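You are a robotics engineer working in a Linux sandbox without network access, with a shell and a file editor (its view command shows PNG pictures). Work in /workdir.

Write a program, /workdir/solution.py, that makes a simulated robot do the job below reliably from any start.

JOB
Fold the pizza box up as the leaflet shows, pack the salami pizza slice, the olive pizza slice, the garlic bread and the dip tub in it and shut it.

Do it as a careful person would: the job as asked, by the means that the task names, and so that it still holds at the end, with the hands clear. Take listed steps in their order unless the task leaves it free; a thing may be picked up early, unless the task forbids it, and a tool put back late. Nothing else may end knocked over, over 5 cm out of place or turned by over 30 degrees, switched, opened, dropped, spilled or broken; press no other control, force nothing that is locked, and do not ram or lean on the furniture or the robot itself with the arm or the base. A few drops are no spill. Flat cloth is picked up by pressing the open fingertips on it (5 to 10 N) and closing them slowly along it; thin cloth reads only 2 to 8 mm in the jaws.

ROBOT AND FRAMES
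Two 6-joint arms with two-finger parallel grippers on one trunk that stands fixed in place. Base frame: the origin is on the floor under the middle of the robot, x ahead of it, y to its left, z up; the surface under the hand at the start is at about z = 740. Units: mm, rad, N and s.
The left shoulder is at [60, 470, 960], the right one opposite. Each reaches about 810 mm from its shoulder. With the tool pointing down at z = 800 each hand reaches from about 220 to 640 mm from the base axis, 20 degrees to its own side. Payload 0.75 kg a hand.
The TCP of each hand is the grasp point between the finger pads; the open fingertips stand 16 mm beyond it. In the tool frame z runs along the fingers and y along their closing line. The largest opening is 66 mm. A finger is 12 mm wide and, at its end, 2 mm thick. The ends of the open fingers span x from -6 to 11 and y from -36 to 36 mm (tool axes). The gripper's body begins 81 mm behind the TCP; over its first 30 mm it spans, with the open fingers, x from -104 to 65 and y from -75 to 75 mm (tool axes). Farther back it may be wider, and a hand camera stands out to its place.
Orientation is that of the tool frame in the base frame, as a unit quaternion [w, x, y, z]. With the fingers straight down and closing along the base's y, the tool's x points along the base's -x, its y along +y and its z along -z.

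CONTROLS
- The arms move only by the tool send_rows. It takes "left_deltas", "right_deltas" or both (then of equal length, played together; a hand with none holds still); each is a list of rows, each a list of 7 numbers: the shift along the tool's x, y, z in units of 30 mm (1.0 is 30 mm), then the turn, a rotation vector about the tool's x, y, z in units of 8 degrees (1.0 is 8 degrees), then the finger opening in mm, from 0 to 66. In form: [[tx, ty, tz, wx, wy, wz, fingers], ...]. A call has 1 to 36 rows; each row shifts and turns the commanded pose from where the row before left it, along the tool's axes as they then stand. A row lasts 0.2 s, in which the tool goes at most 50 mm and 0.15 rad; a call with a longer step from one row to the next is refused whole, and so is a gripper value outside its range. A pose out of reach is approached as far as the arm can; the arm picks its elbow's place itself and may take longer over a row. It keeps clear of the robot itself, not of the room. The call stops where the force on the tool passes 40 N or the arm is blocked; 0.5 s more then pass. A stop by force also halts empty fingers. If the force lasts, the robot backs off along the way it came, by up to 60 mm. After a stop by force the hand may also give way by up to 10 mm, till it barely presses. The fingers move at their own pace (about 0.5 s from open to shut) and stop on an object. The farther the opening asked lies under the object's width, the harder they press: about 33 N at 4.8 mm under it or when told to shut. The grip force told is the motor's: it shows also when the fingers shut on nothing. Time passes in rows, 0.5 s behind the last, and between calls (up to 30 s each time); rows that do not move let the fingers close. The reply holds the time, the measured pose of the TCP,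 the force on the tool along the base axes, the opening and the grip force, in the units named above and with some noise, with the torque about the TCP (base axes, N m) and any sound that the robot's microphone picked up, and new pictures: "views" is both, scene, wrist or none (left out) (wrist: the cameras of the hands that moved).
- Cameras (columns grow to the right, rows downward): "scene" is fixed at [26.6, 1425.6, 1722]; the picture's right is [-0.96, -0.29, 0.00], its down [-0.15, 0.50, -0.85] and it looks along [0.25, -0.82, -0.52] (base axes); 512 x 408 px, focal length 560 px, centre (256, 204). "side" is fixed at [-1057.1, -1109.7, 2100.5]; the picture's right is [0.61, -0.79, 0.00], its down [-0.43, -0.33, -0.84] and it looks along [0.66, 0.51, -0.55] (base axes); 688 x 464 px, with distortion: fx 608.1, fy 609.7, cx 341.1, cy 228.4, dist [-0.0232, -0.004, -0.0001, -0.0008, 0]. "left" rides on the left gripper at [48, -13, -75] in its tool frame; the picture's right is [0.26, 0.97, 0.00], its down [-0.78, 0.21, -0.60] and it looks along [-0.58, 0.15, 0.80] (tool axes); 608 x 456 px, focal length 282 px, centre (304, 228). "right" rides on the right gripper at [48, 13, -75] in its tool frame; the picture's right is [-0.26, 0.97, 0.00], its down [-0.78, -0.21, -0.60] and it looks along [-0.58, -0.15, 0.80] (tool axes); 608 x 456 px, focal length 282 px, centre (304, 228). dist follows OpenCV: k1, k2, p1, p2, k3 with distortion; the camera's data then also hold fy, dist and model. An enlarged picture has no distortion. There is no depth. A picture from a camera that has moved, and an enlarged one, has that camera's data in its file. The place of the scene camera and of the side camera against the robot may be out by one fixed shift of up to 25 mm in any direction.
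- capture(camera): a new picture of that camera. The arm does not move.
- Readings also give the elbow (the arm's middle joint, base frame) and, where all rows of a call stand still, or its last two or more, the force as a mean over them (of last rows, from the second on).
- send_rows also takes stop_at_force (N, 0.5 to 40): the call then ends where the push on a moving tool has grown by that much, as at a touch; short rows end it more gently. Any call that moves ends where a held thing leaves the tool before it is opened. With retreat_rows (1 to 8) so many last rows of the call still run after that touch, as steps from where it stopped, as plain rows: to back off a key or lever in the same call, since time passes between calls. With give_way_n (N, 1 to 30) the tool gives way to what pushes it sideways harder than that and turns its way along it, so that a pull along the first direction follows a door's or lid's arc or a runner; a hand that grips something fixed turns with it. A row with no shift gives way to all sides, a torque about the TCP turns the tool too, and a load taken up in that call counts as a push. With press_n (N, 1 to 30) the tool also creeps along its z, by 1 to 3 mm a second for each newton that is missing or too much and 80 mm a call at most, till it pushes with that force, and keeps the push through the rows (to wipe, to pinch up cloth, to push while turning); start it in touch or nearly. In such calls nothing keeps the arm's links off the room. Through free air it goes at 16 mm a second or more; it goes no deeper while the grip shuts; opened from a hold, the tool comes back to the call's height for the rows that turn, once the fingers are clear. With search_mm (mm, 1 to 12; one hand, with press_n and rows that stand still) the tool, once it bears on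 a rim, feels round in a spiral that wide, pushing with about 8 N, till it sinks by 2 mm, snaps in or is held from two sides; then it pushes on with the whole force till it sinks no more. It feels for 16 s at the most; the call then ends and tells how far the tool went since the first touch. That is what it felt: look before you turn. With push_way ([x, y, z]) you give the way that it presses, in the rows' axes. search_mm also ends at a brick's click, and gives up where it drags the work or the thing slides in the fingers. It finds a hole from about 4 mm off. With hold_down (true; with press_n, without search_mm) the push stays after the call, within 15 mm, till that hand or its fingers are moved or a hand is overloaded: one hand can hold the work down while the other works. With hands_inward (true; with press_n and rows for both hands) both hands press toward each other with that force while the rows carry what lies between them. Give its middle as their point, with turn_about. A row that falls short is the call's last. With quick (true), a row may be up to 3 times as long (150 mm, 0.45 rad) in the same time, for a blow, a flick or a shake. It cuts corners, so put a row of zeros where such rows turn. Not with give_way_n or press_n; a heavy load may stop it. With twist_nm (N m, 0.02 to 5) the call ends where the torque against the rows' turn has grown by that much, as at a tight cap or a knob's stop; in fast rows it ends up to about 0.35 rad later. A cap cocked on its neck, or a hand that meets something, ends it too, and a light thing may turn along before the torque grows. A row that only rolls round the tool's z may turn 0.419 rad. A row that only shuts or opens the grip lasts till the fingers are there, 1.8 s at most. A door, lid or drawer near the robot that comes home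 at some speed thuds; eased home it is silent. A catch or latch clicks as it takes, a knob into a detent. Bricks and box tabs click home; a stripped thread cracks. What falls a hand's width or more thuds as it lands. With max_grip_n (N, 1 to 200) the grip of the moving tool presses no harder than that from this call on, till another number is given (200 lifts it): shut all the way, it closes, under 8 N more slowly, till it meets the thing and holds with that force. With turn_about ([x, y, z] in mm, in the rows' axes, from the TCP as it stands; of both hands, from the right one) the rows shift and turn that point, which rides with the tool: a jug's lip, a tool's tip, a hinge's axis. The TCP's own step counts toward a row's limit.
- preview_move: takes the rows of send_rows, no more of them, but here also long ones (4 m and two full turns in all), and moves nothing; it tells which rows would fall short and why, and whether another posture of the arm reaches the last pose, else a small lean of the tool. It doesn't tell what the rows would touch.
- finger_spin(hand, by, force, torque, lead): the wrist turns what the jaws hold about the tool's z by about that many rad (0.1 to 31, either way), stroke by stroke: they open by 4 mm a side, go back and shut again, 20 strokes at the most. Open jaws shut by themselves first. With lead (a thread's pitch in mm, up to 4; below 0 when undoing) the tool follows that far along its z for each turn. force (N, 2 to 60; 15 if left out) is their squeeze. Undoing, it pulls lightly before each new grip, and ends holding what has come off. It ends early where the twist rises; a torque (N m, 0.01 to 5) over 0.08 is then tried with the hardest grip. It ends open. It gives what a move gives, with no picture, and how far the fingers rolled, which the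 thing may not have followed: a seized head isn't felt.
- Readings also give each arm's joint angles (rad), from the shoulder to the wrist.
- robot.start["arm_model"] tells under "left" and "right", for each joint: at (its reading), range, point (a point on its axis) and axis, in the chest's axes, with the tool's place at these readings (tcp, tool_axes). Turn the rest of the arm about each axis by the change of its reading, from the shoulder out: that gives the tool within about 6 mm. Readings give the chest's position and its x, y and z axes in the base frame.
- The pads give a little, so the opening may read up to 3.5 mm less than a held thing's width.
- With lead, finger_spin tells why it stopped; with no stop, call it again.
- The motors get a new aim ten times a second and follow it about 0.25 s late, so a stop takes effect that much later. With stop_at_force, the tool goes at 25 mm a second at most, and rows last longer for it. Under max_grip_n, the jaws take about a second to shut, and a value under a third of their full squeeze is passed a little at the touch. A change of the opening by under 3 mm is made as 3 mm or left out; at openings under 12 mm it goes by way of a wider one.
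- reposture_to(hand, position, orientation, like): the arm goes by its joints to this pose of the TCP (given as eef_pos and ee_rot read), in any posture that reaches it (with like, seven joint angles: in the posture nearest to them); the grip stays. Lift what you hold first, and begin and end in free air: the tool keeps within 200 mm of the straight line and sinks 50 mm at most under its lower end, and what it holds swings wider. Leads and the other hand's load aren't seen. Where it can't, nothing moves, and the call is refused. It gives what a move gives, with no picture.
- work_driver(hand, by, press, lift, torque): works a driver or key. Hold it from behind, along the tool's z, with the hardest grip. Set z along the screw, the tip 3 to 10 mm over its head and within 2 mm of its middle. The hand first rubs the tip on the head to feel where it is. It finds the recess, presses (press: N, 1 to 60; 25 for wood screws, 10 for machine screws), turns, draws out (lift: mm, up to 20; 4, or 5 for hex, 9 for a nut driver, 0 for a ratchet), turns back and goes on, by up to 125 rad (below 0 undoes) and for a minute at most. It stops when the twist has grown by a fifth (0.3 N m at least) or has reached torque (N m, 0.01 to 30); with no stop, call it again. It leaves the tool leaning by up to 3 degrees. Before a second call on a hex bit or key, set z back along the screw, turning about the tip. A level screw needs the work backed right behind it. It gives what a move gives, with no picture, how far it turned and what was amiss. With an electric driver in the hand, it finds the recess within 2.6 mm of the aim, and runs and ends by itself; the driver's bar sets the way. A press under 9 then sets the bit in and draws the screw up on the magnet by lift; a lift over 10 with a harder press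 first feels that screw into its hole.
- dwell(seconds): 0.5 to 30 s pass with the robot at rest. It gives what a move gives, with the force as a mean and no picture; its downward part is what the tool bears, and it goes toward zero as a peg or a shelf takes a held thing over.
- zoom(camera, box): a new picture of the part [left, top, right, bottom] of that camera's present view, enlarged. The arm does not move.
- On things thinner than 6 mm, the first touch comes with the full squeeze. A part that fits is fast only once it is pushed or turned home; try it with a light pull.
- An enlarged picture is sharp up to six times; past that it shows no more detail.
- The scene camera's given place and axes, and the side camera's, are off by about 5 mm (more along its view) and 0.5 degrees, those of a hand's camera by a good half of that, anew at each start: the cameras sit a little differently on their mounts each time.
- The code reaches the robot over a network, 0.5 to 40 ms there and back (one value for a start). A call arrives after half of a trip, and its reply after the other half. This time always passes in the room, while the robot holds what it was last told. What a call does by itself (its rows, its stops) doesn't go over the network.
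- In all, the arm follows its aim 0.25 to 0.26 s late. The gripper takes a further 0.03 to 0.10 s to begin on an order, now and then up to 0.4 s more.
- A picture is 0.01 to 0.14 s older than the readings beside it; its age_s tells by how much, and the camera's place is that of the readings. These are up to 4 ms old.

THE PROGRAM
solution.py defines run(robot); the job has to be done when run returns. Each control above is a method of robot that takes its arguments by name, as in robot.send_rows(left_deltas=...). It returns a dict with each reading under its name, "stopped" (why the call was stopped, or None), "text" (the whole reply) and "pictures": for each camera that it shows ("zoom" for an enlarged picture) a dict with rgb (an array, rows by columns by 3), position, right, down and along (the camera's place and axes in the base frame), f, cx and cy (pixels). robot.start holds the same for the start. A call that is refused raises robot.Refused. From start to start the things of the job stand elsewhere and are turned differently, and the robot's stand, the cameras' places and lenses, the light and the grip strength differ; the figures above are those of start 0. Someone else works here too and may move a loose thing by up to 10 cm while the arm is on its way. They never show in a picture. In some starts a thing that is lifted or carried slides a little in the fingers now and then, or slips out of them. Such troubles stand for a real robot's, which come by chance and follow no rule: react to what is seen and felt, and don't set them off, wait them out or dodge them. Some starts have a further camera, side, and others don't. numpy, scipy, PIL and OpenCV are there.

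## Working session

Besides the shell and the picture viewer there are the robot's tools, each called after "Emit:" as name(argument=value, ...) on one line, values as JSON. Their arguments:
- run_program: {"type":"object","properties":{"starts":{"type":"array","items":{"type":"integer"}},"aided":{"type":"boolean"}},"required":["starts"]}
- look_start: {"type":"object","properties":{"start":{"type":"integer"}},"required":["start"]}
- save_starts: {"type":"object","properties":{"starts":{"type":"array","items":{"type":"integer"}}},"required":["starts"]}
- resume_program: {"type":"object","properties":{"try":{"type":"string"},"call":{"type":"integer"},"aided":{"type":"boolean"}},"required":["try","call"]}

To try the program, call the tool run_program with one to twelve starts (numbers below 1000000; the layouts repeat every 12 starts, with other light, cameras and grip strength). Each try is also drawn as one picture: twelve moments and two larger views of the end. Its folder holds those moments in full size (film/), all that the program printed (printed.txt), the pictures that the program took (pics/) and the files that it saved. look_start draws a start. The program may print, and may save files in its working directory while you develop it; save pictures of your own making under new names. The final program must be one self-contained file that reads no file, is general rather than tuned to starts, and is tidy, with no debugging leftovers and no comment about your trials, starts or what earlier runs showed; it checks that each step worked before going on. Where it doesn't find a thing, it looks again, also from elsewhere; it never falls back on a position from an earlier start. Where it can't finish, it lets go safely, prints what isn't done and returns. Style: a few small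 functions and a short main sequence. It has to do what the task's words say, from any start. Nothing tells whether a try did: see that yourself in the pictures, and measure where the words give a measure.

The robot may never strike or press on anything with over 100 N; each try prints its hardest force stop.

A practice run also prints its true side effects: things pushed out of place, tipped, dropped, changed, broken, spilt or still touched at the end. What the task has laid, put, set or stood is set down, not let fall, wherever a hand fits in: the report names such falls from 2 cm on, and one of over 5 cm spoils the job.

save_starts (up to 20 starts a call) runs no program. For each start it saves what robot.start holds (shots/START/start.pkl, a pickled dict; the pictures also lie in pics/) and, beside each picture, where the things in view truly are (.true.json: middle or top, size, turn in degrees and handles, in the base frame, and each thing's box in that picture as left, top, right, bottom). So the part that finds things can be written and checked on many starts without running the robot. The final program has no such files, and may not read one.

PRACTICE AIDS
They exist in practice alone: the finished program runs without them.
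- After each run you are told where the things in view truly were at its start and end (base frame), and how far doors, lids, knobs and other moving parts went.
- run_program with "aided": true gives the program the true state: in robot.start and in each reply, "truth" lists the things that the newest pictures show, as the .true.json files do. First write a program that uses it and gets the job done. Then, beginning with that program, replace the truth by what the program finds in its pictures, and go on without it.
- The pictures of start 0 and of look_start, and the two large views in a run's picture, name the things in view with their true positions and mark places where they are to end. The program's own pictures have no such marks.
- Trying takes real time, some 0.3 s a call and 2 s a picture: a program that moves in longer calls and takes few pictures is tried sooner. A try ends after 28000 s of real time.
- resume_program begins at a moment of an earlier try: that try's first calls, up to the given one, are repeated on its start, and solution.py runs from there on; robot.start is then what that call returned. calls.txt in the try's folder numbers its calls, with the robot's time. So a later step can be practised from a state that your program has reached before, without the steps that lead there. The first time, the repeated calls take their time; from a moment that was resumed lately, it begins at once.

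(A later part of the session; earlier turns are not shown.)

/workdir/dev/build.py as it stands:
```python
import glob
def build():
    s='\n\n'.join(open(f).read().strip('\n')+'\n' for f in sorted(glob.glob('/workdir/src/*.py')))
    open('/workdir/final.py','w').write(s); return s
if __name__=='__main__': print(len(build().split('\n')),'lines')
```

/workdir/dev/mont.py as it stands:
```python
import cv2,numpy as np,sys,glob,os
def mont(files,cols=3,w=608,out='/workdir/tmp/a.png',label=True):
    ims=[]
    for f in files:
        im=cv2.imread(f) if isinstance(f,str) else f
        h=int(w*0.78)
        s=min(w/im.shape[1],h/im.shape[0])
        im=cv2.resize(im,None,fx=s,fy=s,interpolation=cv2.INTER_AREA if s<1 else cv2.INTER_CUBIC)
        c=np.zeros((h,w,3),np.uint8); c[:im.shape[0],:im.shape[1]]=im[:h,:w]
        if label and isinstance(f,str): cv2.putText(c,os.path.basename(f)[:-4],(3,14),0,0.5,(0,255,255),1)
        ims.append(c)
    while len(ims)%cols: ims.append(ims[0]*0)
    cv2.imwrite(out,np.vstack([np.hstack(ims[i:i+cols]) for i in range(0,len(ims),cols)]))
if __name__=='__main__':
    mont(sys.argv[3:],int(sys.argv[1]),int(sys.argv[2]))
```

```bash
cd /workdir; cat src/f_fold.py
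```

```text
# ---------------------------------------------------------------- handling the card

Flap = namedtuple('Flap', 'crease edge width way seen_from')


def flap(crease, x, y, outward, width, way, seen_from=-25):
    """A flap, worked at the point (x, y) of its crease, with the tool's y pointing out (1) or in (-1).

    While it is low, its slope shows best from `seen_from` mm outside the crease.
    """
    return Flap(crease, shift(x, y, CARD) @ turn(Z, outward), width, way, seen_from)


FAR_SIDE = flap('far side', -96.5, 0, 180, 48.3, -1)
NEAR_SIDE = flap('near side', 96.5, 0, 0, 48.3, 1)
FRONT = flap('front', 0, -101.7, -90, 47.9, 1)
WALL_TOP = flap('wall top', 0, -149.6, -90, 54.4, 1)
NEAR_WING = flap('near wing', 91.7, 225, 0, 40.7, 1, 60)
FAR_WING = flap('far wing', -91.7, 250, 180, 40.7, -1, 70)
LID_FLAP = flap('lid flap', 0, 343, 90, 40.5, -1)


def leaning(flap, x, z, tilt, gap=0):
    """The tool's pose with its inner fingertip at (x, z) from the crease, the fingers pointing out by `tilt`."""
    along = (sin(tilt), 0, -cos(tilt))
    return flap.edge @ tool((x, 0, z), along, flap.way * X, at=TIP - flap.way * gap / 2 * Y)


def bring(arm, poses, width):
    """Takes the shut hand along these poses, going on after a stop as long as it holds something this wide."""
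    for _ in range(4):
        nearest = np.argmin([norm(pose[:3, 3] - arm.at[:3, 3]) for pose in poses])
        arrived = arm.glide(poses[nearest:], 0)
        if arrived or arm.opening < width - 1:
            break
    return arrived and arm.opening >= width - 1


def drag(arm, x, y):
    """Drags the flat blank under two fingertips till its far side lies at (x, y) and faces clear of the arm's line."""
    for _ in range(8):
        pose = arm.box.pose
        askew = six(inv(on_table(0, 0, 172)) @ pose)[5]
        goal = pose @ turn(Z, -max(askew, 0))
        goal[:2, 3] += (x, y) - (goal @ FAR_SIDE.edge)[:2, 3]
        ways = {v: (apply(inv(pose) @ goal, v * Y) - v * Y) * (1, 1, 0) for v in (20, 300)}
        v = 20 if norm(ways[20]) > 30 else 300 if askew > 8 else None
        if v is None:
            return
        start = tool((0, v, CARD), -Z, X)
        arm.travel(shift(z=90) @ start, 40)
        arm.move(shift(z=12) @ start)
        arm.press([(start, 40)] * 4, 5)
        arm.press([(pose, 40) for pose in between(start, shift(*ways[v] * 1.15) @ start, 10)], 5)
        arm.box.pose = pose @ (shift(*ways[v]) if v == 20 else turn(Z, -np.degrees(ways[v][0] / v)))
        hover(arm, shift(z=150) @ start, reach=80, swing=16)
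    raise NotDone('the blank could not be dragged into place')


def carry(arm, x, y, side=1):
    """Slides the box to (x, y) by its near (1) or far (-1) side, and turns it square to the robot."""
    goal, hold = on_table(x, y), tool((99 * side, 20, 26), -Z, X)
    for _ in range(3):
        off = six(inv(goal) @ arm.box.pose)
        if norm(off[:2]) < 15 and abs(off[5]) < 4:
            return
        hover(arm, shift(-25 * side, 0, 120) @ hold)
        arm.move(shift(z=35) @ hold, 40)
        arm.move(hold, within=3)
        arm.grip(0, 20)
        if arm.opening > .8:
            arm.follow([(pose, 0) for pose in between(hold, inv(arm.box.pose) @ goal @ hold, 12, 3)])
            arm.box.pose = laid_flat(arm.pose(arm.joints) @ inv(hold))
        arm.grip(40)
        arm.rise()
    if norm((goal - arm.box.pose)[:2, 3]) > 30:
        raise NotDone('the box could not be slid into place')


def pin(arm, x, y, along, closing, force):
    """Holds the card down at (x, y) with the shut fingers till the hand is next moved."""
    hover(arm, tool((x, y, 110), along, closing))
    arm.move(tool((x, y, 12), along, closing), 0)
    for _ in range(3):
        if arm.press([(tool((x, y, CARD), along, closing), 0)] * 5, force, hold_down=True):
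            return
    raise NotDone('the box could not be held down')


def level(arm, flap, pose, tilt, down):
    """Rocks the pressing hand till one fingertip bears on the card and the other on the table; gives that tilt."""
    def feel():
        arm.press([(pose(tilt), OPEN)] * 2, 15, down)
        inner, outer = apply(arm.pose(arm.joints), TIP + np.outer((-1, 1), flap.way * OPEN / 2 * Y))[:, 2]
        heights.append(outer)
        return inner - outer

    heights = []
    step = feel()
    while tilt < 3 and (step > CARD or heights[-1] < min(heights[-4:]) + .4):
        tilt += .7
        step = feel()
    table = min(heights[-4:])
    while tilt > -8 and step < CARD + .2 and heights[-1] > table + .25:
        tilt -= .6
        step = feel()
    return tilt


def wedge(arm, flap, skim):
    """Raises a low flap: one fingertip pins the card behind the crease while the other lifts the flap's edge.

    The outer fingertip comes up to that edge `skim` mm over the table.
    """
    angle = arm.box.angles[flap.crease]
    flat, behind = angle < 6, OPEN - flap.width * cos(angle)
    tilt, x = (-6, -behind - 2) if flat else (0, -behind + 2)
    keep = min(6, OPEN - 9 - flap.width)
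    shoulder = apply(inv(arm.box.pose @ flap.edge), arm.pivots[1])
    down = flap.edge[:3, :3] @ (.35 * min(unit(shoulder[:2])[0], 0), 0, -1)     # a pressing arm tends to stretch

    def pose(x, z, tilt):
        return leaning(flap, x, z + max(0, -OPEN * sin(tilt) - CARD), tilt, OPEN)

    def least_gap(tilt):
        """The opening that keeps the inner fingertip out of the crease."""
        lift = max(0, flap.width * sin(angle) - 6) + keep * sin(max(tilt, 0))
        return np.sqrt(flap.width ** 2 - lift ** 2) + keep * cos(tilt)

    arm.move(pose(5 - behind, 55, tilt), OPEN)
    arm.move(pose(5 - behind, 7, tilt), within=1.5)
    arm.follow([(pose(5 - behind, z, tilt), OPEN) for z in ramp(7, skim, 3)]
               + [(pose(u, skim, tilt), OPEN) for u in ramp(5 - behind, x, 3)])
    bears = all(arm.press([(pose(x, 1, tilt), OPEN)] * 2, force, down) for force in (4, 8, 12, 15))
    if bears and flat:
        tilt = level(arm, flap, lambda t: pose(x, 1, t), tilt, down)
    if bears and arm.press([(pose(x, 1, tilt), least_gap(0))] * 3, 15, down, max_grip_n=9):
        tilts = np.r_[ramp(tilt, 10, 8), ramp(10, 22 if flat else 30, 8)]
        gaps = [max(least_gap(t), flat * (arm.opening - 3 - (k + 1) // 3 * 3)) for k, t in enumerate(tilts)]
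        path = [(pose(x - min(10, 2 * k + 2), 1, t), gaps[k]) for k, t in enumerate(tilts)]
        way = flap.edge[:3, :3] @ (-.2, 0, -1)
        if all(arm.press(part, 15, way, max_grip_n=14 if flat else 9) for part in (path[:8], path[8:])):
            arm.wait(3)
    tilt = np.degrees(np.arcsin(arm.aim[:3, 2] @ flap.edge[:3, 0]))
    arm.follow([(pose(-behind - 12, 12, tilt), OPEN)] * 2, max_grip_n=200)
    arm.move(pose(-behind, 75, tilt / 2))


def overbend(arm, flap, most):
    """Pinches a steep flap near its edge and bends it far past upright, so that it springs back to upright."""
    angle = arm.box.angles[flap.crease]
    low = max(7, flap.width * sin(angle) - 15)
    x = (flap.width * cos(angle) + low * cos(angle) / sin(angle)) / 2
    radius = flap.width * (1 - sin(angle)) + low
    lean = np.degrees(np.arctan((99 + radius) / 75)) - 4

    def pose(bend, radius=radius):
        return leaning(flap, x + radius * cos(bend), radius * sin(bend) - CARD / 2, min(bend - 90, lean))

    arm.move(pose(90, 70), 56)
    arm.move(pose(90, low), within=2)
    arm.follow([(pose(90, z), 0) for z in (low, low, *ramp(low, radius, 5))], max_grip_n=15)
    if arm.opening > .8:
        if arm.follow([(pose(bend), 0) for bend in (90, *ramp(90, most, 17))], max_grip_n=200):
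            arm.wait(4)
        reached = 90 + np.degrees(np.arcsin(arm.aim[:3, 2] @ flap.edge[:3, 0]))
        arm.follow([(pose(bend), 0) for bend in ramp(reached, 90, 12)])
    arm.grip(36)
    arm.rise()


def fold(arm, flap, goal, put_back, most=156):
    """Works on a flap till it rests at `goal` degrees or more; `put_back` returns the box to where this is done."""
    def look():
        last = arm.box.angles[flap.crease]
        options = [{flap.crease: angle} for angle in ANY_ANGLE if angle > last - 25]
        hover(arm, leaning(flap, flap.seen_from if last < 50 else -25, 100, 0), options)
        arm.box.angles[flap.crease] = min(arm.box.angles[flap.crease], 88)
        return arm.box.angles[flap.crease]

    put_back()
    place, skims = arm.box.pose @ flap.edge, cycle((1, -1, 0))
    for _ in range(30):
        angle = look()
        if angle >= goal:
            return
        if norm((arm.box.pose @ flap.edge - place)[:2, 3]) > 30:
            put_back()
            hover(arm, leaning(flap, -25, 100, 0))
        if angle < 54:
            wedge(arm, flap, next(skims) if angle < 6 else 1)
        else:
            overbend(arm, flap, most)
            goal -= 3 * (angle > 70)        # a flap that has been bent over twice gains little more
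    raise NotDone(f'the {flap.crease} does not stay up')


def turn_ear(arm, u, v):
    """Pinches the ear at the corner (u, v) of the box and rolls it far inward, so that it springs back to square."""
    ear = f"{'near' if u > 0 else 'far'} {'back' if v > 0 else 'front'} ear"

    def pose(bend, z=22):
        outward = np.array([u * cos(bend), v * sin(bend), 0])
        return tool((u * (96.5 - 38 * sin(bend)), v * (98.2 + 38 * cos(bend)), z), -Z, -v * outward)

    for angles in [(-5,)] + 4 * [(-5, 25, 55)]:
        hover(arm, pose(0, 100), options=[{ear: angle} for angle in angles])
        angle = arm.box.angles[ear]
        arm.move(shift(2 * u) @ pose(angle, 60), 30)
        arm.move(shift(2 * u) @ pose(angle), within=2)
        arm.grip(0)
        rolled = arm.opening > .8 and arm.follow([(pose(bend), 0) for bend in ramp(angle, 150, 22)])
        if rolled:
            arm.wait(4)
            rolled = arm.opening > .8
            arm.follow([(pose(bend), 0) for bend in ramp(150, 90, 9)])
        arm.grip(24)
        arm.rise()
        if rolled:
            arm.box.angles[ear] = 86
            return
    raise NotDone(f'the {ear} could not be turned in')


def roll_over(arm):
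    """Gets a fingertip under the inner wall and pushes it up, over the ears and down into the box."""
    way = np.array([(112, 11, 35, 0), (93, 11, 35, 0), (84, 20, 35, 0), (72, 32, 35, 0), (59, 44, 35, 0),
                    (45, 56, 30, 25), (31, 64, 25, 50), (5, 70, 20, 50), (-12, 69, 18, 50), (-24, 65, 15, 50),
                    (-31, 56, 12, 50), (-33, 46, 10, 50), (-32, 38, 7, 42), (-29, 31, 5, 36), (-20, 21, 0, 24),
                    (-9, 16, 0, 12)], float)    # fingertip from the front crease, lean of the fingers, opening
    hover(arm, leaning(FRONT, 90, 110, -20))
    arm.move(leaning(FRONT, 115, 55, -35), 0)
    arm.move(leaning(FRONT, 112, 11, -35), within=2)
    steps = np.concatenate([ramp(a, b, int(norm((b - a)[:2]) / 7) + 2) for a, b in zip(way, way[1:])])
    return arm.follow([(leaning(FRONT, x, z, -lean, gap), gap) for x, z, lean, gap in steps]) and arm.grip(0)


def click_home(arm):
    """Squeezes the doubled wall low down and rocks it till both tabs have clicked into the floor."""
    def pose(x, z, tilt=0):
        return leaning(FRONT, x, z, tilt)

    arm.clicks = 0
    for low in (5, 3, 7, 4):
        arm.follow([(pose(-11, 16), 26)] * 2 + [(pose(-11, z), 26) for z in ramp(16, low, 4)])
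        arm.follow([(pose(-8, low + 1), 0)] * 3)
        for tilt in (-8, 4, -8, 4, -8, 4, 0):
            arm.follow([(p, 0) for p in between(arm.aim, pose(-5, low + 1, tilt), degrees=2.5)])
        if arm.clicks >= 2:
            break
    arm.grip(30)
    arm.rise()
    return arm.clicks >= 2


def sweep(arm, flap):
    """Wipes an upright flap over flat with one fingertip, so that it springs back to lean inward."""
    def pose(bend):
        return leaning(flap, 30 * cos(bend) + 3.5 * sin(bend), 30 * sin(bend) - 3.5 * cos(bend) - CARD / 2, 0)

    for _ in range(3):
        hover(arm, leaning(flap, -40, 100, 0), options=[{flap.crease: angle} for angle in (70, 85, 100)])
        if arm.box.angles[flap.crease] > 96:
            return
        arm.move(shift(z=45) @ pose(60), 0)
        arm.move(pose(60), within=3)
        if arm.follow([(pose(bend), 0) for bend in ramp(60, 176, 19)]):
            arm.wait(4)
            arm.follow([(pose(bend), 0) for bend in ramp(176, 80, 8)])
        arm.rise()
    raise NotDone(f'the {flap.crease} does not lean inward')


def lift_back(arm):
    """Swings the back wall and the lid up by the near wing, and lets them sink back to rest."""
    def pose(bend, z=18):
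        tilt = min(.55 * bend, 35)
        return tool(apply(turn(X, bend, (0, 101.7, CARD / 2)), (93.5, 250, z)), (0, sin(tilt), -cos(tilt)), X)

    for _ in range(3):
        hover(arm, shift(-25) @ pose(0, 100))
        arm.move(pose(0, 60), 30)
        arm.move(pose(0), within=3)
        arm.grip(0, 15)
        lifted = arm.opening > .8 and arm.follow([(pose(bend), 0) for bend in ramp(0, 91, 24)])
        if lifted:
            arm.wait(4)
            arm.follow([(pose(bend), 0) for bend in ramp(91, 50, 9)])
        arm.grip(30)
        arm.move(arm.aim @ shift(z=-60))
        arm.rise(200)
        hover(arm, tool((-30, 290, 220), -Z, X), options=[{'back': angle} for angle in (0, 15, 30, 45)])
        if arm.box.angles['back'] > 15:
            return
    raise NotDone('the back wall could not be raised')


def lid_pose(slope):
    """The pose in which the shut fingers bear on the outside of the lid, near its end, when it has this slope."""
    back, tilt = min(.87 * slope, 91), np.interp(slope, (90, 180), (15, 40))
    lid = panel_frames(dict.fromkeys(PANELS, 0) | {'back': back, 'lid': slope - back})['lid']
    point = apply(lid, (0, 344.5, 0)) + (0, 2, -18) if slope < 90 else apply(lid, (0, 326.5, -2))
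    return tool(point, (0, -sin(tilt), -cos(tilt)), -Y)


def push_lid(arm, start, end):
    return bring(arm, [lid_pose(slope) for slope in ramp(start, end, int((end - start) / 3) + 1)], 0)
```

```bash
cd /workdir; cat src/g_food.py src/h_steps.py
```

```text
# ---------------------------------------------------------------- the food

Food = namedtuple('Food', 'name top width outline marks tint holds run_up')
LOOKOUTS = [(460, 320, 230, 0), (440, 200, 240, 90), (290, 300, 240, 0), (440, 400, 220, -90), (370, 130, 220, -90),
            (300, 130, 220, 0), (450, 160, 200, -30)]
CORNERS = [(40, -38), (-40, -38), (40, 42), (-40, 42)]


def oval(a, b, x=0, y=0):
    return np.array([(x + a * cos(t), y + b * sin(t), 0) for t in range(0, 360, 10)])


def soft(value, no, yes):
    return np.clip((value - no) / (yes - no), 0, 1)


def hue(r, g, b):
    """Near 0 for yellow and near 1 for red, whatever the camera's saturation."""
    return np.log(r / g) / np.maximum(np.log(r / b), .3)


def red(r, g, b):
    return soft(hue(r, g, b), .5, .72)


def black(r, g, b):
    return soft(r / cv2.dilate(r, np.ones((13, 13))), .85, .6) * soft(cv2.blur(np.log(r / b), (13, 13)), .15, .3)


def pale(r, g, b):
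    return soft(hue(r, g, b), .36, .26) * soft(np.log(r / b), .16, .26)


def green(r, g, b):
    return soft(np.log(g / r), .1, .3)


# A food's frame lies under its middle, and it is known by marks of one tint on its top.  A hold is the middle and
# the heading of the closing line.  A slice is too wide at its crust and slips from a grip on both straight sides,
# so the open fingers take a run-up along one side and the crust, which are more nearly parallel, till they jam.
SLICE = np.array([(0, -42, 0)] + [(82 * sin(t), 82 * cos(t) - 42, 0) for t in range(-28, 29, 7)])
SLICE_HOLDS = [(-1.5, 15.5, 132), (1.5, 15.5, -132)]
SALAMI = [oval(9.5, 9.5, x, y) for x, y in ((-11, 8), (15.5, 10), (1, -14))]
OLIVES = [oval(5.3, 5.3, x, y) for x, y in ((-17.5, 10), (-1, 13), (16, 11.5), (-7, -4), (8, -2.5), (0, -19.5))]
FOODS = [Food('salami pizza slice', 15, 58, SLICE, SALAMI, red, SLICE_HOLDS, 15),
         Food('olive pizza slice', 16.5, 58, SLICE, OLIVES, black, SLICE_HOLDS, 15),
         Food('garlic bread', 19, 42, oval(39, 23), [oval(36, 20.5)], pale, [(0, 0, 90), (0, 0, 270)], 0),
         Food('dip tub', 21.5, 42, oval(23, 23), [oval(23, 23)], green, [(0, 0, a) for a in range(0, 360, 30)], 0)]


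def stencil(food, yaw):
    """Weights, one to the mm, that give the share of tint on a food's marks less the share just around them."""
    marks = [np.int32((apply(turn(Z, yaw), mark)[:, :2] + 45) * 16) + 6 for mark in food.marks]
    on = cv2.resize(cv2.fillPoly(np.zeros((364, 364), 'f4'), marks, 1, shift=2), (91, 91), interpolation=cv2.INTER_AREA)
    around = cv2.dilate(on, cv2.getStructuringElement(cv2.MORPH_ELLIPSE, (9, 9))) - on
    return on / on.sum() - around / around.sum()


def ground_under(view, food, pose):
    """The height of what a food lies on: the board, or else the table or the box's floor."""
    radius = norm(food.outline, axis=1).max() + 6
    ring = view.sample(view.tone, view.project(apply(inv(view.camera) @ pose, oval(radius, radius)))[None])
    on_board = pose[1, 3] > BOARD_EDGE and (ring > 0).sum() > .3 * (ring < 0).sum()
    return BOARD if on_board else TABLE + CARD / 2


def spot(view, food, x, y, reach):
    """The food's pose in the robot's frame if the picture shows it within `reach` of (x, y), else None."""
    def match(ground, yaws):
        steps = np.arange(-reach - 45, reach + 46)
        plane = np.dstack([*np.meshgrid(x + steps, y + steps), np.full((len(steps),) * 2, ground)])
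        pixels = view.project(apply(inv(view.camera), plane + food.top * Z))
        tint = food.tint(*cv2.split(view.sample(view.rgb, pixels) + 1e-3))
        found = [(cv2.minMaxLoc(cv2.matchTemplate(tint, stencil(food, yaw), cv2.TM_CCORR)), yaw) for yaw in yaws]
        (_, score, _, (column, row)), yaw = max(found, key=lambda f: f[0][1])
        return score, yaw, shift(*plane[row + 45, column + 45]) @ turn(Z, yaw)

    _, yaw, pose = match(BOARD, range(0, 360, 10))
    score, _, pose = match(ground_under(view, food, pose), range(yaw - 6, yaw + 7))
    spot.score = score
    return pose if score > .55 else None


def notice(arm, lying, x, y, reach):
    """Takes a picture and notes in `lying` the pose of each food that it shows within `reach` of (x, y)."""
    view = arm.look()
    for food in FOODS:
        pose = spot(view, food, x, y, reach)
        if pose is not None:
            lying[food.name] = pose


def inspect(arm, lying, food, pose):
    """Looks at a food and its neighbours from a pose, and tells whether it lies where it was thought to."""
    arm.travel(pose, OPEN)
    expected = lying.pop(food.name)
    notice(arm, lying, *expected[:2, 3], 110)
    return food.name in lying and norm((lying[food.name] - expected)[:2, 3]) < 15


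def grips(food, outward):
    """The tool's poses before and at each grip on a food, the surest first; the arm stretches `outward`."""
    found = []
    for (x, y, line), way, pitch, roll in product(food.holds, (X, -X), range(-30, 31, 6), (0, 4, -4, 8, -8)):
        hold, hand = shift(x, y) @ turn(Z, line), turn(X, pitch) @ turn(Y, roll) @ tool((0, 0, 0), -Z, way, (2, 0, 10))
        heights = apply(hand, list(product((-6, 6), (-food.width / 2, food.width / 2), TIP[2:])))[:, 2]
        entry, grip = (hold @ shift(0, -back, 3.5 - heights.min()) @ hand for back in (food.run_up, 0))
        too_high = max(np.ptp(heights) + 9 - food.top, 0)
        found.append((abs(pitch - 2) + 2 * abs(roll) + 6 * too_high + 2 * grip[:3, 0] @ outward, entry, grip))
    return [poses for _, *poses in sorted(found, key=lambda f: f[0])]


def keep_off(points, outlines):
    return all(cv2.pointPolygonTest(np.float32(outline[:, :2]), point[:2].tolist(), True) < -1
               for outline in outlines for point in points)


def has_room(poses, gap, outlines):
    """Whether at these poses the fingers keep off the box's walls and off the foods with these outlines."""
    fingers = [(x, side * (gap / 2 + 2 + depth / 3), TIP[2] - depth) for depth in range(0, 80, 5)
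               for x in (-3 - .38 * depth, 2, 7 + .33 * depth) for side in (-1, 1)]
    fingers = np.concatenate([apply(pose, fingers) for pose in poses])
    at_wall = abs(abs(fingers[fingers[:, 2] < 55, :2]).max(1) - 99) < 11
    return not at_wall.any() and keep_off(fingers[fingers[:, 2] < fingers[:, 2].min() + 17], outlines)


def places(food, outlines):
    """Poses for a food in the free corners of the box, those first that leave most room around it."""
    for x, y in CORNERS:
        found = []
        for yaw in range(0, 360, 15):
            outline = apply(turn(Z, yaw), food.outline)
            middle = (x, y, CARD) - (outline.min(0) + outline.max(0)) / 2
            room = min(norm(outline + middle, axis=1).min(), 15) - np.ptp(outline, axis=0).max()
            if keep_off([middle, *(outline + middle)], outlines):
                found.append((room, shift(*middle) @ turn(Z, yaw)))
        yield from (pose for _, pose in sorted(found, key=lambda f: -f[0]))


def way_in(start, end):
    """A food's poses on its way into the box: low over the board, higher only at the walls."""
    return [shift(z=np.interp(abs(pose[:2, 3]).max(), (160, 200), (62, 42)) - pose[2, 3]) @ pose
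            for pose in (start, *between(start, end, 15))]


def plan(arm, lying, food):
    """The food's pose, a free place for it in the box, and the entry and grip with which the arm can lay it there."""
    poses = {name: inv(arm.box.pose) @ pose for name, pose in lying.items()}
    others = [apply(poses[other.name], other.outline) for other in FOODS if other is not food and other.name in poses]
    start, ends = poses[food.name], list(places(food, others))
    for hand in grips(food, -unit(apply(inv(lying[food.name]), arm.pivots[1]) * (1, 1, 0))):
        high = shift(z=70) @ start @ hand[0]
        joints, miss = arm.posture(high)
        if miss < .5 and has_room(start @ hand, OPEN, others) and arm.manages([high, *start @ hand], joints):
            for end in ends:
                way = [pose @ hand[1] for pose in (*way_in(start, end), end)]
                if has_room(end @ hand, min(food.width + 14, OPEN), others) and arm.manages(way, joints):
                    return start, end, *hand


def take(arm, entry, grip, least):
    """Closes softly on a food and lifts it a little; tells whether it stays in the fingers, at least this wide."""
    arm.travel(shift(z=30) @ entry)
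    arm.move(shift(z=22) @ entry, within=1.5)
    arm.glide(between(arm.aim, entry, 6), OPEN)
    arm.move(entry, within=2)
    if norm(apply(arm.at, TIP) - apply(entry, TIP)) > 5:
        return False
    grip = shift(*(grip - entry)[:3, 3] / 3) @ grip
    arm.glide(between(entry, grip, 4), OPEN)
    arm.move(grip, within=2)
    arm.grip(0, 4)
    arm.wait(2)
    if least < arm.opening and bring(arm, [shift(z=z) @ grip for z in (0, 5, 10, 15)], least):
        arm.wait(1)
        if least < arm.opening < OPEN - 3:
            return True
        arm.move(grip, arm.opening, within=2)
    return False


def put_in(arm, lying, food):
    """One try at laying a food in the box; tells whether there was a way to try."""
    arm.rise(70)
    for height in (70, 35, 0):
        way = plan(arm, lying, food)
        if way is None:
            return False
        start, end, entry, grip = way
        if height and not inspect(arm, lying, food, shift(z=height) @ start @ entry):
            return True
    least = food.width - 9
    if take(arm, start @ entry, start @ grip, least) and bring(arm, [pose @ grip for pose in way_in(start, end)], least):
        arm.move(shift(z=25) @ end @ grip, within=2)
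        arm.move(shift(z=1) @ end @ grip, within=2)
    lying[food.name] = arm.pose(arm.joints) @ inv(grip)
    arm.grip(min(max(arm.opening, food.width) + 14, OPEN))
    arm.move(arm.aim @ inv(grip) @ entry)
    arm.rise(75)
    inspect(arm, lying, food, shift(z=10) @ arm.aim)
    return True


def is_packed(box, lying, food):
    if food.name not in lying:
        return False
    return abs(apply(shift(y=-2) @ inv(box.pose) @ lying[food.name], food.outline)[:, :2]).max() < 88
# ---------------------------------------------------------------- the job

def park(arm):
    visit(arm, 370, 330 if arm.name == 'left' else -440, 260, 0)


def lay_out(left, right):
    survey(right, [(290, y, 310, 0) for y in (-190, -60, -330)], 1, 260, 60)
    drag(right, 465, -170)
    survey(right, [(300, -130, 190, 0), (400, -110, 130, 80), (380, -380, 140, -80), (430, -230, 150, 10, (-.3, 0)),
                   (380, -150, 120, -70, (0, .5)), (330, -300, 150, 60, (.3, -.3))], 6)
    park(right)
    survey(left, [(330, 30, 220, -60), (340, 40, 130, -100), (370, 20, 130, -10, (0, -.6)),
                  (340, 0, 120, -90, (.2, -.6)), (300, -10, 170, -10)], 5)
    park(left)


def fold_sides(left, right):
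    fold(right, FAR_SIDE, 85, lambda: drag(right, 465, -170))
    fold(right, NEAR_SIDE, 85, lambda: carry(right, 406, -160, side=-1))


def fold_ears(left, right):
    for u, place, x in ((1, (398, -160), -50), (-1, (362, -180), 30)):
        carry(right, *place)
        pin(left, x, -190, (0, .9, -1), X, 12)
        for v in (1, -1):
            turn_ear(right, u, v)
        left.rise(120)
    park(left)


def fold_front(left, right):
    fold(right, WALL_TOP, 24, lambda: carry(right, 365, -178))
    carry(right, 385, -75)
    pin(right, 0, 0, (0, -.8, -1), -Y, 14)
    rolled = roll_over(left)
    park(right)
    if not (rolled and click_home(left)):
        raise NotDone('the tabs of the front wall did not click in')
    left.box.angles |= {'front': 89.5, 'wall top': 80, 'inner wall': 100, 'near front ear': 90, 'far front ear': 90,
                        'near side': 89, 'far side': 89}
    park(left)


def fold_lid(left, right):
    fold(right, NEAR_WING, 84, lambda: carry(right, 402, 10))
    fold(right, FAR_WING, 84, lambda: carry(right, 400, 10))
    fold(right, LID_FLAP, 80, lambda: carry(right, 395, -5), most=162)
    carry(right, 385, 25)
    right.travel(leaning(LID_FLAP, -40, 130, 0))
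    pin(left, -20, 10, (0, .8, -1), X, 14)
    sweep(right, LID_FLAP)


def raise_back(left, right):
    lift_back(right)
    park(left)
    carry(right, 345, 30)
    park(right)


def pack_food(left, right):
    lying, lookouts, waiting = {}, cycle(LOOKOUTS), list(FOODS)
    hover(left, tool((0, -130, 170), -Z, -X))
    for _ in range(40):
        food = waiting[0]
        if food.name not in lying:
            visit(left, *next(lookouts))
            notice(left, lying, 470, 210, 290)
        elif not put_in(left, lying, food):
            del lying[food.name]
            waiting = waiting[1:] + [food]
        if is_packed(left.box, lying, food):
            waiting.remove(food)
            if not waiting:
                return
            hover(left, tool((0, -130, 170), -Z, -X))
    raise NotDone('this could not be laid in the box: ' + ', '.join(food.name for food in waiting))


def shut_lid(left, right):
    box, hold = left.box, tool((20, -98, 27), -Z, -Y)
    for _ in range(3):
        slope = box.angles['back'] + box.angles['lid'] - 6
        if slope < 110:
            hover(left, tool((0, -130, 170), -Z, -X))
            left.travel(shift(z=55) @ hold, 34)
            left.move(hold, within=2)
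            left.grip(0)
        start = lid_pose(slope) @ shift(y=-25)
        right.rise(min(apply(start, TIP)[2] + 110, 290))
        hover(right, tool((0, apply(start, TIP)[1], min(apply(start, TIP)[2] + 130, 290)), -Z, X))
        right.travel(shift(z=50) @ start, 0)
        right.move(start, within=3)
        if slope < 110:
            push_lid(right, slope, 120)
            left.grip(34)
            left.rise(70)
            left.move(shift(0, -130, 110) @ hold)
        if push_lid(right, max(slope, 120), 181):
            right.press([(right.aim, 0)] * 5, 8)
            right.wait(3)
        right.rise(230)
        park(left)
        right.wait(10)
        options = [{'back': min(.87 * slope, 90), 'lid': slope - min(.87 * slope, 90)} for slope in (60, 100, 130, 160, 180)]
        hover(right, tool((90, 40, 220), -Z, -Y), options)
        if box.angles['back'] + box.angles['lid'] > 175:
            park(right)
            return
    raise NotDone('the lid does not stay shut')


STEPS = [('laying the blank out', lay_out), ('folding the sides up', fold_sides), ('turning the ears in', fold_ears),
         ('rolling the front wall', fold_front), ('folding up the flaps of the lid', fold_lid),
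         ('raising the back wall', raise_back), ('packing the food', pack_food), ('shutting the lid', shut_lid)]


def run(robot):
    box = SimpleNamespace(pose=on_table(400, -130), angles=dict.fromkeys(PANELS, 0.))
    left, right = Arm(robot, 'left', box), Arm(robot, 'right', box)
    for k, (_, step) in enumerate(STEPS):
        try:
            step(left, right)
        except (NotDone, robot.Refused) as reason:
            for arm in (left, right):
                arm.start_afresh()
                arm.grip(min(arm.opening + 20, OPEN))
                arm.rise(150)
            print(f'Stopped because {reason}. Not done:', ', '.join(name for name, _ in STEPS[k:]))
            return
```

```bash
cd /workdir; cat dev/harness.py dev/brief.py dev/pic.py dev/dbg.py
```

```text
"""dev: runs final.py's steps with logging against the truth, saves/restores state"""
import sys,pickle,time,types,traceback,numpy as np
sys.path.insert(0,'/workdir/dev')
from build import build
from exp import boxframe,Logged
from steps import NAMES
F=types.ModuleType('final'); sys.modules['final']=F
SRC=build(); exec(compile(SRC,'/workdir/final.py','exec'),F.__dict__)
np.set_printoptions(precision=1,suppress=True,linewidth=170)
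REN={'top':'wall top','inner':'inner wall','flap':'lid flap'}
S=types.SimpleNamespace(B=None,ang={},E={},log=[],robot=None,things={},verbose=1,shots=0)
def short(n): return ''.join(w[0] for w in n.split())+('' if ' ' in n else n[1:3])
def out(*a,end='\n'):
    if S.robot is None: return print(*a,end=end)
    with open('log.txt','a') as f: print(*a,end=end,file=f)
def note(r):
    if r.get('truth'):
        S.B=boxframe(r,S.B)
        for t in r['truth']:
            if 'now' in t: n=NAMES[t['name'][10:]]; S.ang[REN.get(n,n)]=t['now']
            else: S.things[t['name']]=t
class Spy(Logged):
    def __getattr__(s,k):
        f=getattr(s._r,k)
        def g(**kw):
            r=f(**kw); s.n+=1; note(r)
            if k=='capture' and kw['camera'] in ('left','right'): S.shots+=1; S.pos=r['pictures'][kw['camera']]['position']
            if k=='capture' and S.verbose>5:
                from kin import reading
                h=kw['camera']; out('creep',F.six(F.inv(reading(s.last,h))@F.camera_frame(r['pictures'][h])@F.inv(F.inv(reading(s.start,h))@F.camera_frame(s.start['pictures'][h]))).round(2)*10,end=' ')
            if k!='capture': s.last=r
            odd=[l[:70] for l in r['text'].split('\n') if not l.startswith(('t:','left_','right_','chest','left joints','right joints','stops so far','picture','Picture')) and l.strip()]
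            if odd and k!='capture' and S.verbose: out(f' >>{s.n}',odd[:2],end=' ')
            return r
        return g
def wrap(name,after):
    f=getattr(F,name)
    def g(*a,**k):
        r=f(*a,**k); after(r,*a,**k); return r
    setattr(F,name,g)
def where(B): return f'({B[0,3]:.0f},{B[1,3]:.0f},{np.degrees(np.arctan2(B[1,0],B[0,0]))%360:.0f})'
def after_locate(r,view,box,options,*a,**k):
    if S.robot is None: return
    S.fit=r; S.log.append(dict(call=S.robot.n,shot=S.shots-1,pos=S.pos,camera=view.camera,guess=box,options=options,a=a,k=k,fit=r,B=S.B,ang=dict(S.ang)))
    if r is None: out(f' NOFIT@{S.robot.n}',end=' ')
def after_survey(r,arm,*a,**k):
    if S.B is not None: S.E[arm.name]=S.B@F.inv(arm.box.pose)
    if S.verbose>1: out(arm.name,'cal',arm.errors,arm.mount[:3,3],where(arm.box.pose),S.B is not None and where(S.B))
def after_sight(r,arm,options=({},),*a,**k):
    if not r: return
    txt=' '.join(f'{short(c)}={arm.box.angles[c]:.0f}'+(f'/{S.ang.get(c,0):.0f}' if S.B is not None else '') for c in options[0])
    if S.B is not None and arm.name in S.E:
        p=F.apply(arm.at,F.TIP)*(1,1,0); e=F.apply(F.inv(S.B)@S.E[arm.name]@arm.box.pose,p)-p
        if S.verbose>1 or np.abs(e).max()>4: txt+=' e'+','.join(f'{x:.0f}' for x in e)
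    if S.verbose>1 or S.fit.misses>.15*S.fit.hits: txt+=f' h{S.fit.hits}-{S.fit.misses}'
    if txt and S.verbose: out(f'[{txt.strip()}]',end=' ')
wrap('locate',after_locate); wrap('survey',after_survey); wrap('sight',after_sight)
def watch(name):
    f=getattr(F,name)
    def g(arm,flap,*a,**k):
        S.flap=flap; S.first=True
        if S.verbose>1: out('\n'+name[:2],end=' ')
        if name=='wedge' and a[0]!=1: out(f's{a[0]}',end=' ')
        try: return f(arm,flap,*a,**k)
        finally: S.flap=None
    setattr(F,name,g)
S.flap=None; watch('wedge'); watch('overbend')
def spy_follow(arm,path,**k):
    ok=follow0(arm,path,**k); fl=S.flap
    if fl and S.verbose>1 and S.B is not None and ('max_grip_n' in k and ('press_n' in k or path[-1][1]==0) or S.verbose>2 and 'press_n' in k):
        T=F.inv(fl.edge)@F.inv(S.B)@S.E[arm.name]@arm.pose(arm.joints); p=F.apply(T,F.TIP-fl.way*arm.opening/2*F.Y); o=F.apply(T,F.TIP+fl.way*arm.opening/2*F.Y)
        out(f"<{S.ang[fl.crease]:.0f} g{arm.opening:.0f}/{S.robot.last[arm.name+'_grip_force']:.0f} t{np.degrees(np.arcsin(T[0,2])):.1f} {p[0]:.0f},{p[2]:.1f} o{o[2]:.1f}>",end='')
    return ok
follow0=F.Arm.follow; F.Arm.follow=spy_follow
def state(): return ' '.join(f'{short(n)}={v:.0f}' for n,v in S.ang.items() if abs(v)>2)
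def tell(name,names=None):
    def after(r,*a,**k):
        if S.verbose: out(f"\n{name}@{S.robot.n}",'' if r is None else r,where(S.B) if S.B is not None else '',' '.join(f'{S.ang.get(n,0):.0f}' for n in names or ()),end=' ')
    wrap(name,after)
FR=['front','wall top','inner wall','near side','far side','near front ear','far front ear']
tell('roll_over',FR); tell('click_home',FR); tell('turn_ear',[n for n in F.PANELS if 'ear' in n.split()]); tell('lift_back',['back','lid'])
def rel(name):
    t=S.things.get(name)
    if not t or S.B is None: return ''
    p=F.apply(F.inv(S.B),t['centre']); return f"({p[0]:.0f},{p[1]:.0f},{t['centre'][2]-740-t['size'][2]/2:.0f} y{(t['yaw']-np.degrees(np.arctan2(S.B[1,0],S.B[0,0]))+180)%360-180:.0f} t{t['tilt']})"
def after_plan(r,arm,lying,food):
    S.food=food.name
    if r is None: out('NOPLAN',food.name[:3],end=' '); return
    st,e,_,g=r; S.plan=f"l{np.degrees(np.arctan2(g[1,1],g[0,1])):.0f} p{np.degrees(np.arcsin(g[2,0])):.0f} r{np.degrees(np.arcsin(g[2,1])):.0f} to({e[0,3]:.0f},{e[1,3]:.0f} y{F.six(e)[5]:.0f})"
wrap('plan',after_plan)
wrap('take',lambda r,arm,e,pose,w: out(f"\n{S.food[:3]}@{S.robot.n} {S.plan} {r} g{arm.opening:.0f}/{S.robot.last['left_grip_force']:.0f}",end=' '))
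wrap('bring',lambda r,arm,poses,w: (w and r) or out(f"bring {r} g{arm.opening:.0f}",rel(S.food) if w else f"{S.ang.get('back',0):.0f}+{S.ang.get('lid',0):.0f} {where(S.B) if S.B is not None else ''}",end=' '))
S.spots={}
wrap('spot',lambda r,view,food,*a: S.spots.__setitem__(food.name,(F.spot.score,0 if r is None else (r[2,3]-740)/100)))
def after_inspect(r,arm,lying,food,pose):
    p=lying.get(food.name); q=None if p is None else F.inv(arm.box.pose)@p
    if S.verbose<2 and r and abs(q[:2,3]).max()>100 and S.spots[food.name][0]>.7: return
    out("[%.0f%+.0f"%tuple(100*np.array(S.spots[food.name])),'none' if p is None else f'{q[0,3]:.0f},{q[1,3]:.0f}',rel(food.name)*bool(not r or abs(q[:2,3]).max()<100 or S.verbose>1)+']',end=' ')
wrap('inspect',after_inspect)
S.food=''
def save(tag,left,right):
    for a in (left,right): a.robot=None
    pickle.dump((left,right,S.B,S.ang,S.E,S.things,S.robot.n),open(f'{tag}.pkl','wb'))
    for a in (left,right): a.robot=S.robot
    out(f'\n== {tag} @{S.robot.n}',where(S.B) if S.B is not None else where(left.box.pose),' '.join(f'{short(n)}={v:.0f}' for n,v in S.ang.items() if abs(v)>2))
def begin(robot,state=None,verbose=1):
    S.verbose=verbose; open('final_used.py','w').write(SRC)
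    if state:
        left,right,S.B,S.ang,S.E,S.things,n=pickle.load(open('/workdir/runs/'+state,'rb')); S.robot=left.robot=right.robot=Spy(robot,n)
    else:
        S.robot=Spy(robot); box=F.SimpleNamespace(pose=F.on_table(400,-130),angles=dict.fromkeys(F.PANELS,0.))
        left,right=F.Arm(S.robot,'left',box),F.Arm(S.robot,'right',box)
    note(robot.start); return left,right
def go(robot,first=0,last=99,state=None,verbose=1,then=None):
    left,right=begin(robot,state,verbose); t=time.time()
    try:
        for k,(name,step) in list(enumerate(F.STEPS))[first:last+1]:
            step(left,right); save(f's{k}',left,right)
        if then: then(left,right)
        print('DONE')
    except F.NotDone as e: out('\nNOT DONE:',e); print('NOT DONE',S.robot.n,e); save('fail',left,right)
    except Exception: out(traceback.format_exc()[-1500:]); print(traceback.format_exc()[-400:])
    finally:
        pickle.dump(S.log,open('log.pkl','wb')); print(f'{time.time()-t:.0f}s')
move0=F.Arm.move
def spy_move(arm,pose,gap=None,within=8):
    ok=move0(arm,pose,gap,within)
    if not ok and S.verbose:
        e=F.apply(arm.at,F.TIP)-F.apply(pose,F.TIP)
        if F.norm(e)>(3.5 if S.verbose>1 else max(5,within+1)): out(f"MISS@{S.robot.n}",','.join(f'{x:.0f}' for x in e),'f'+','.join(f'{x:.0f}' for x in S.robot.last[arm.name+'_contact_force']),end=' ')
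    return ok
F.Arm.move=spy_move
"""brief.py RUN... : short form of log.txt"""
import sys,re
for run in sys.argv[1:]:
    s=open(f'/workdir/runs/{run}/log.txt').read()
    s=re.sub(r'<[^<>]*>','',s)
    s=re.sub(r'\[(\w+=-?\d+/-?\d+ )*e[-\d,]+ h\d+-\d+\]',lambda m:(lambda t,e,h:(' '.join(t)+(' e'+e if max(abs(int(x)) for x in e.split(','))>4 else '')+(f' h{h[0]}-{h[1]}' if int(h[1])>.15*int(h[0]) else '')))(re.findall(r'=(-?\d+/-?\d+)',m[0]),re.search(r'[\[ ]e([-\d,]+) h',m[0])[1],re.search(r'h(\d+)-(\d+)',m[0]).groups()),s)
    s=re.sub(r'(left|right) cal [^\n]*\n','',s)
    s=re.sub(r'\[(\d+)\+\d+ [-\d,]+ \([^)]*\)\]',r'\1',s)
    s=re.sub(r">>(\d+) \['stopped in row \d+ \((\w)\w+ hand\): the force[^\]]*\]",r'F\2@\1',s)
    s=re.sub(r">>(\d+) \['([^\]]{0,40})[^\]\n]*\]",r'>>\1 \2',s)
    s=re.sub(r'MISS@\d+ [3-8],[3-7],-[12]\d f\S+','M',s)
    s=re.sub(r'MISS@\d+ (-?[0-5],){2}-?[0-5] f\S+','m',s)
    s=re.sub(r'(== s\d @\d+ \S+)[^\n]*',r'\1',s)
    s=re.sub(r'\n(we|ov|turn_ear|click_home|lift_back)',r' \1',s); s=re.sub(r' +',' ',s); s=re.sub(r'\n\s*\n','\n',s)
    print('#####',run,s)
"""pic.py RUN cols width call... : montage of the hand pictures taken at or just before these calls"""
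import sys,glob,os,subprocess
run,cols,w,*calls=sys.argv[1:]
d=f'/workdir/runs/{run}'
caps=[int(l.split()[0]) for l in open(d+'/calls.txt') if l.split()[-1]=='capture']
pics=sorted((f for f in glob.glob(d+'/pics/*.png') if not os.path.basename(f).startswith('000')),key=lambda f:int(os.path.basename(f).split('_')[0]))
caps=caps[-len(pics):] if len(pics)<=len(caps) else caps; pics=pics[-len(caps):]
m=dict(zip(caps,pics)); fs=[]
for c in calls:
    if '-' in c: a,b=map(int,c.split('-')); fs+=[m[k] for k in caps if a<=k<=b]
    else: fs.append(m[max(k for k in caps if k<=int(c))])
print([os.path.basename(f) for f in fs])
subprocess.run(['python3','/workdir/dev/mont.py',cols,w,*fs])
"""python3 dev/dbg.py run [calls...|none|all] : re-fits logged looks and draws them"""
import sys,glob,json,cv2; sys.path.insert(0,'/workdir/dev')
from harness import *
from mont import mont
def entries(run):
    L=pickle.load(open(f'/workdir/runs/{run}/log.pkl','rb'))
    fs=sorted(f for f in glob.glob(f'/workdir/runs/{run}/pics/*.png') if f.endswith(('left.png','right.png')) and not f.split('/')[-1].startswith('000'))
    info=[(f,json.load(open(f[:-4]+'.json'))) for f in fs]
    for e in L:
        n=e.get('shot')
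        f,j=min(info,key=lambda x:np.abs(np.array(x[1]['position'])-e['pos']).sum()+1e-3*abs(info.index(x)-n)) if 'pos' in e else info[[id(x) for x in L].index(id(e))-len(L)]
        e['file']=f; e['pic']=dict(rgb=cv2.imread(f)[...,::-1],f=j['f'],cx=j['cx'],cy=j['cy'])
    return L
def draw(e,fit):
    v=F.View(e['pic'],e['camera']); im=e['pic']['rgb'][...,::-1].copy()
    for B,A,col in [(e['guess'],e['options'][0],(255,0,0))]+([(fit.box,fit.angles,(0,0,255))] if fit else []):
        P,_,_=F.silhouette(v,B,A)
        for p in v.project(F.apply(F.inv(v.camera)@B,P)): cv2.circle(im,(int(p[0]+.5),int(p[1]+.5)),1,col,-1)
    cv2.putText(im,f"{e['call']} "+(f'{fit.hits}-{fit.misses}' if fit else 'none'),(5,440),0,.8,(0,255,255),2)
    return im
def refit(e,loose=False):
    v=F.View(e['pic'],e['camera']); best=[]; r0=F.refine
    def r(*a): best.append(r0(*a)); return best[-1]
    F.refine=r; f=F.locate(v,e['guess'],e['options'],*e['a'],**e['k']); F.refine=r0
    return f or (max(best,key=lambda f:f.hits-2*f.misses) if loose else None)
if __name__=='__main__':
    L=entries(sys.argv[1]); a=sys.argv[2:]
    sel=[e for e in L if a==['all'] or (a==['none'] and e['fit'] is None) or str(e['call']) in a]
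    mont([draw(e,refit(e,True)) for e in sel],min(len(sel),3 if len(sel)<7 else 4),608 if len(sel)<5 else 400)
```

```bash
cd /workdir; python3 dev/brief.py 086_start23 | tail -n 12 | cut -c1-1500; echo; sed -n '1304,1360p' runs/086_start23/calls.txt; ls runs/086_start23 runs/086_start23/film
```

```text
 31/31 lift_back@1174 (399,11,180) 31 -1 
== s5 @1187 (356,24,180)
 73 90 MISS@1201 1,0,-6 f30,-10,-7 
sal@1213 l-130 p-24 r4 to(50,-48 y45) True g58/2 63 82 85 
oli@1241 l48 p0 r0 to(-30,-48 y45) True g58/2 83 81 92 
gar@1271 l-90 p0 r0 to(40,42 y45) True g45/5 95 77 78 
dip@1295 l90 p0 r0 to(-40,42 y-135) True g43/6 71 
== s6 @1306 (356,24,180)
 bring True g0 31+32 (357,23,180) bring True g0 90+77 (363,48,179) 83/82 61/62 bring True g0 82+78 (362,51,179) 85/83 62/65 bring True g0 83+78 (363,57,179) Fr@1350 66/47 28/47 e-1,14,-0 h175-38 
NOT DONE: the lid does not stay shut
== fail @1356 (363,57,179) ns=90 nfe=90 fro=89 wt=95 nbe=86 iw=84 bac=47 fs=90 ffe=90 fbe=86 nw=86 lid=47 fw=85 lf=86


1304 2023.0 s send_rows
1305 2023.7 s send_rows
1306 2023.7 s capture
1307 2029.8 s send_rows
1308 2029.8 s capture
1309 2033.7 s send_rows
1310 2034.9 s send_rows
1311 2035.6 s send_rows
1312 2037.0 s send_rows
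1313 2042.0 s send_rows
1314 2042.0 s capture
1315 2047.0 s send_rows
1316 2048.1 s send_rows
1317 2055.3 s send_rows
1318 2056.4 s send_rows
1319 2057.5 s send_rows
1320 2059.6 s send_rows
1321 2064.4 s send_rows
1322 2065.9 s send_rows
1323 2069.5 s dwell
1324 2071.8 s send_rows
1325 2072.5 s send_rows
1326 2074.3 s send_rows
1327 2084.8 s dwell
1328 2087.0 s send_rows
1329 2087.0 s capture
1330 2089.2 s send_rows
1331 2092.9 s send_rows
1332 2092.9 s capture
1333 2099.1 s send_rows
1334 2101.2 s send_rows
1335 2104.7 s send_rows
1336 2106.3 s send_rows
1337 2109.8 s dwell
1338 2112.1 s send_rows
1339 2112.8 s send_rows
1340 2123.3 s dwell
1341 2125.4 s send_rows
1342 2125.4 s capture
1343 2127.2 s send_rows
1344 2130.8 s send_rows
1345 2130.8 s capture
1346 2136.4 s send_rows
1347 2138.8 s send_rows
1348 2139.6 s send_rows
1349 2142.9 s send_rows
1350 2144.0 s send_rows
1351 2147.5 s dwell
1352 2149.4 s send_rows
1353 2150.1 s send_rows
1354 2160.6 s dwell
1355 2162.8 s send_rows
1356 2162.8 s capture
runs/086_start23:
calls.txt
fail.pkl
film
film.png
final_used.py
log.pkl
log.txt
pics
printed.txt
s0.pkl
s1.pkl
s2.pkl
s3.pkl
s4.pkl
s5.pkl
s6.pkl
solution.py

runs/086_start23/film:
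00_0s.png
01_59s.png
02_109s.png
03_214s.png
04_337s.png
05_512s.png
06_702s.png
07_872s.png
08_1082s.png
09_1478s.png
10_1819s.png
11_2163s.png
```

```bash
cd /workdir; python3 dev/pic.py 086_start23 3 500 1304-1420
```

```text
['1376_left.png', '1378_left.png', '1384_right.png', '1399_right.png', '1402_right.png', '1413_right.png', '1416_right.png', '1427_right.png']
```

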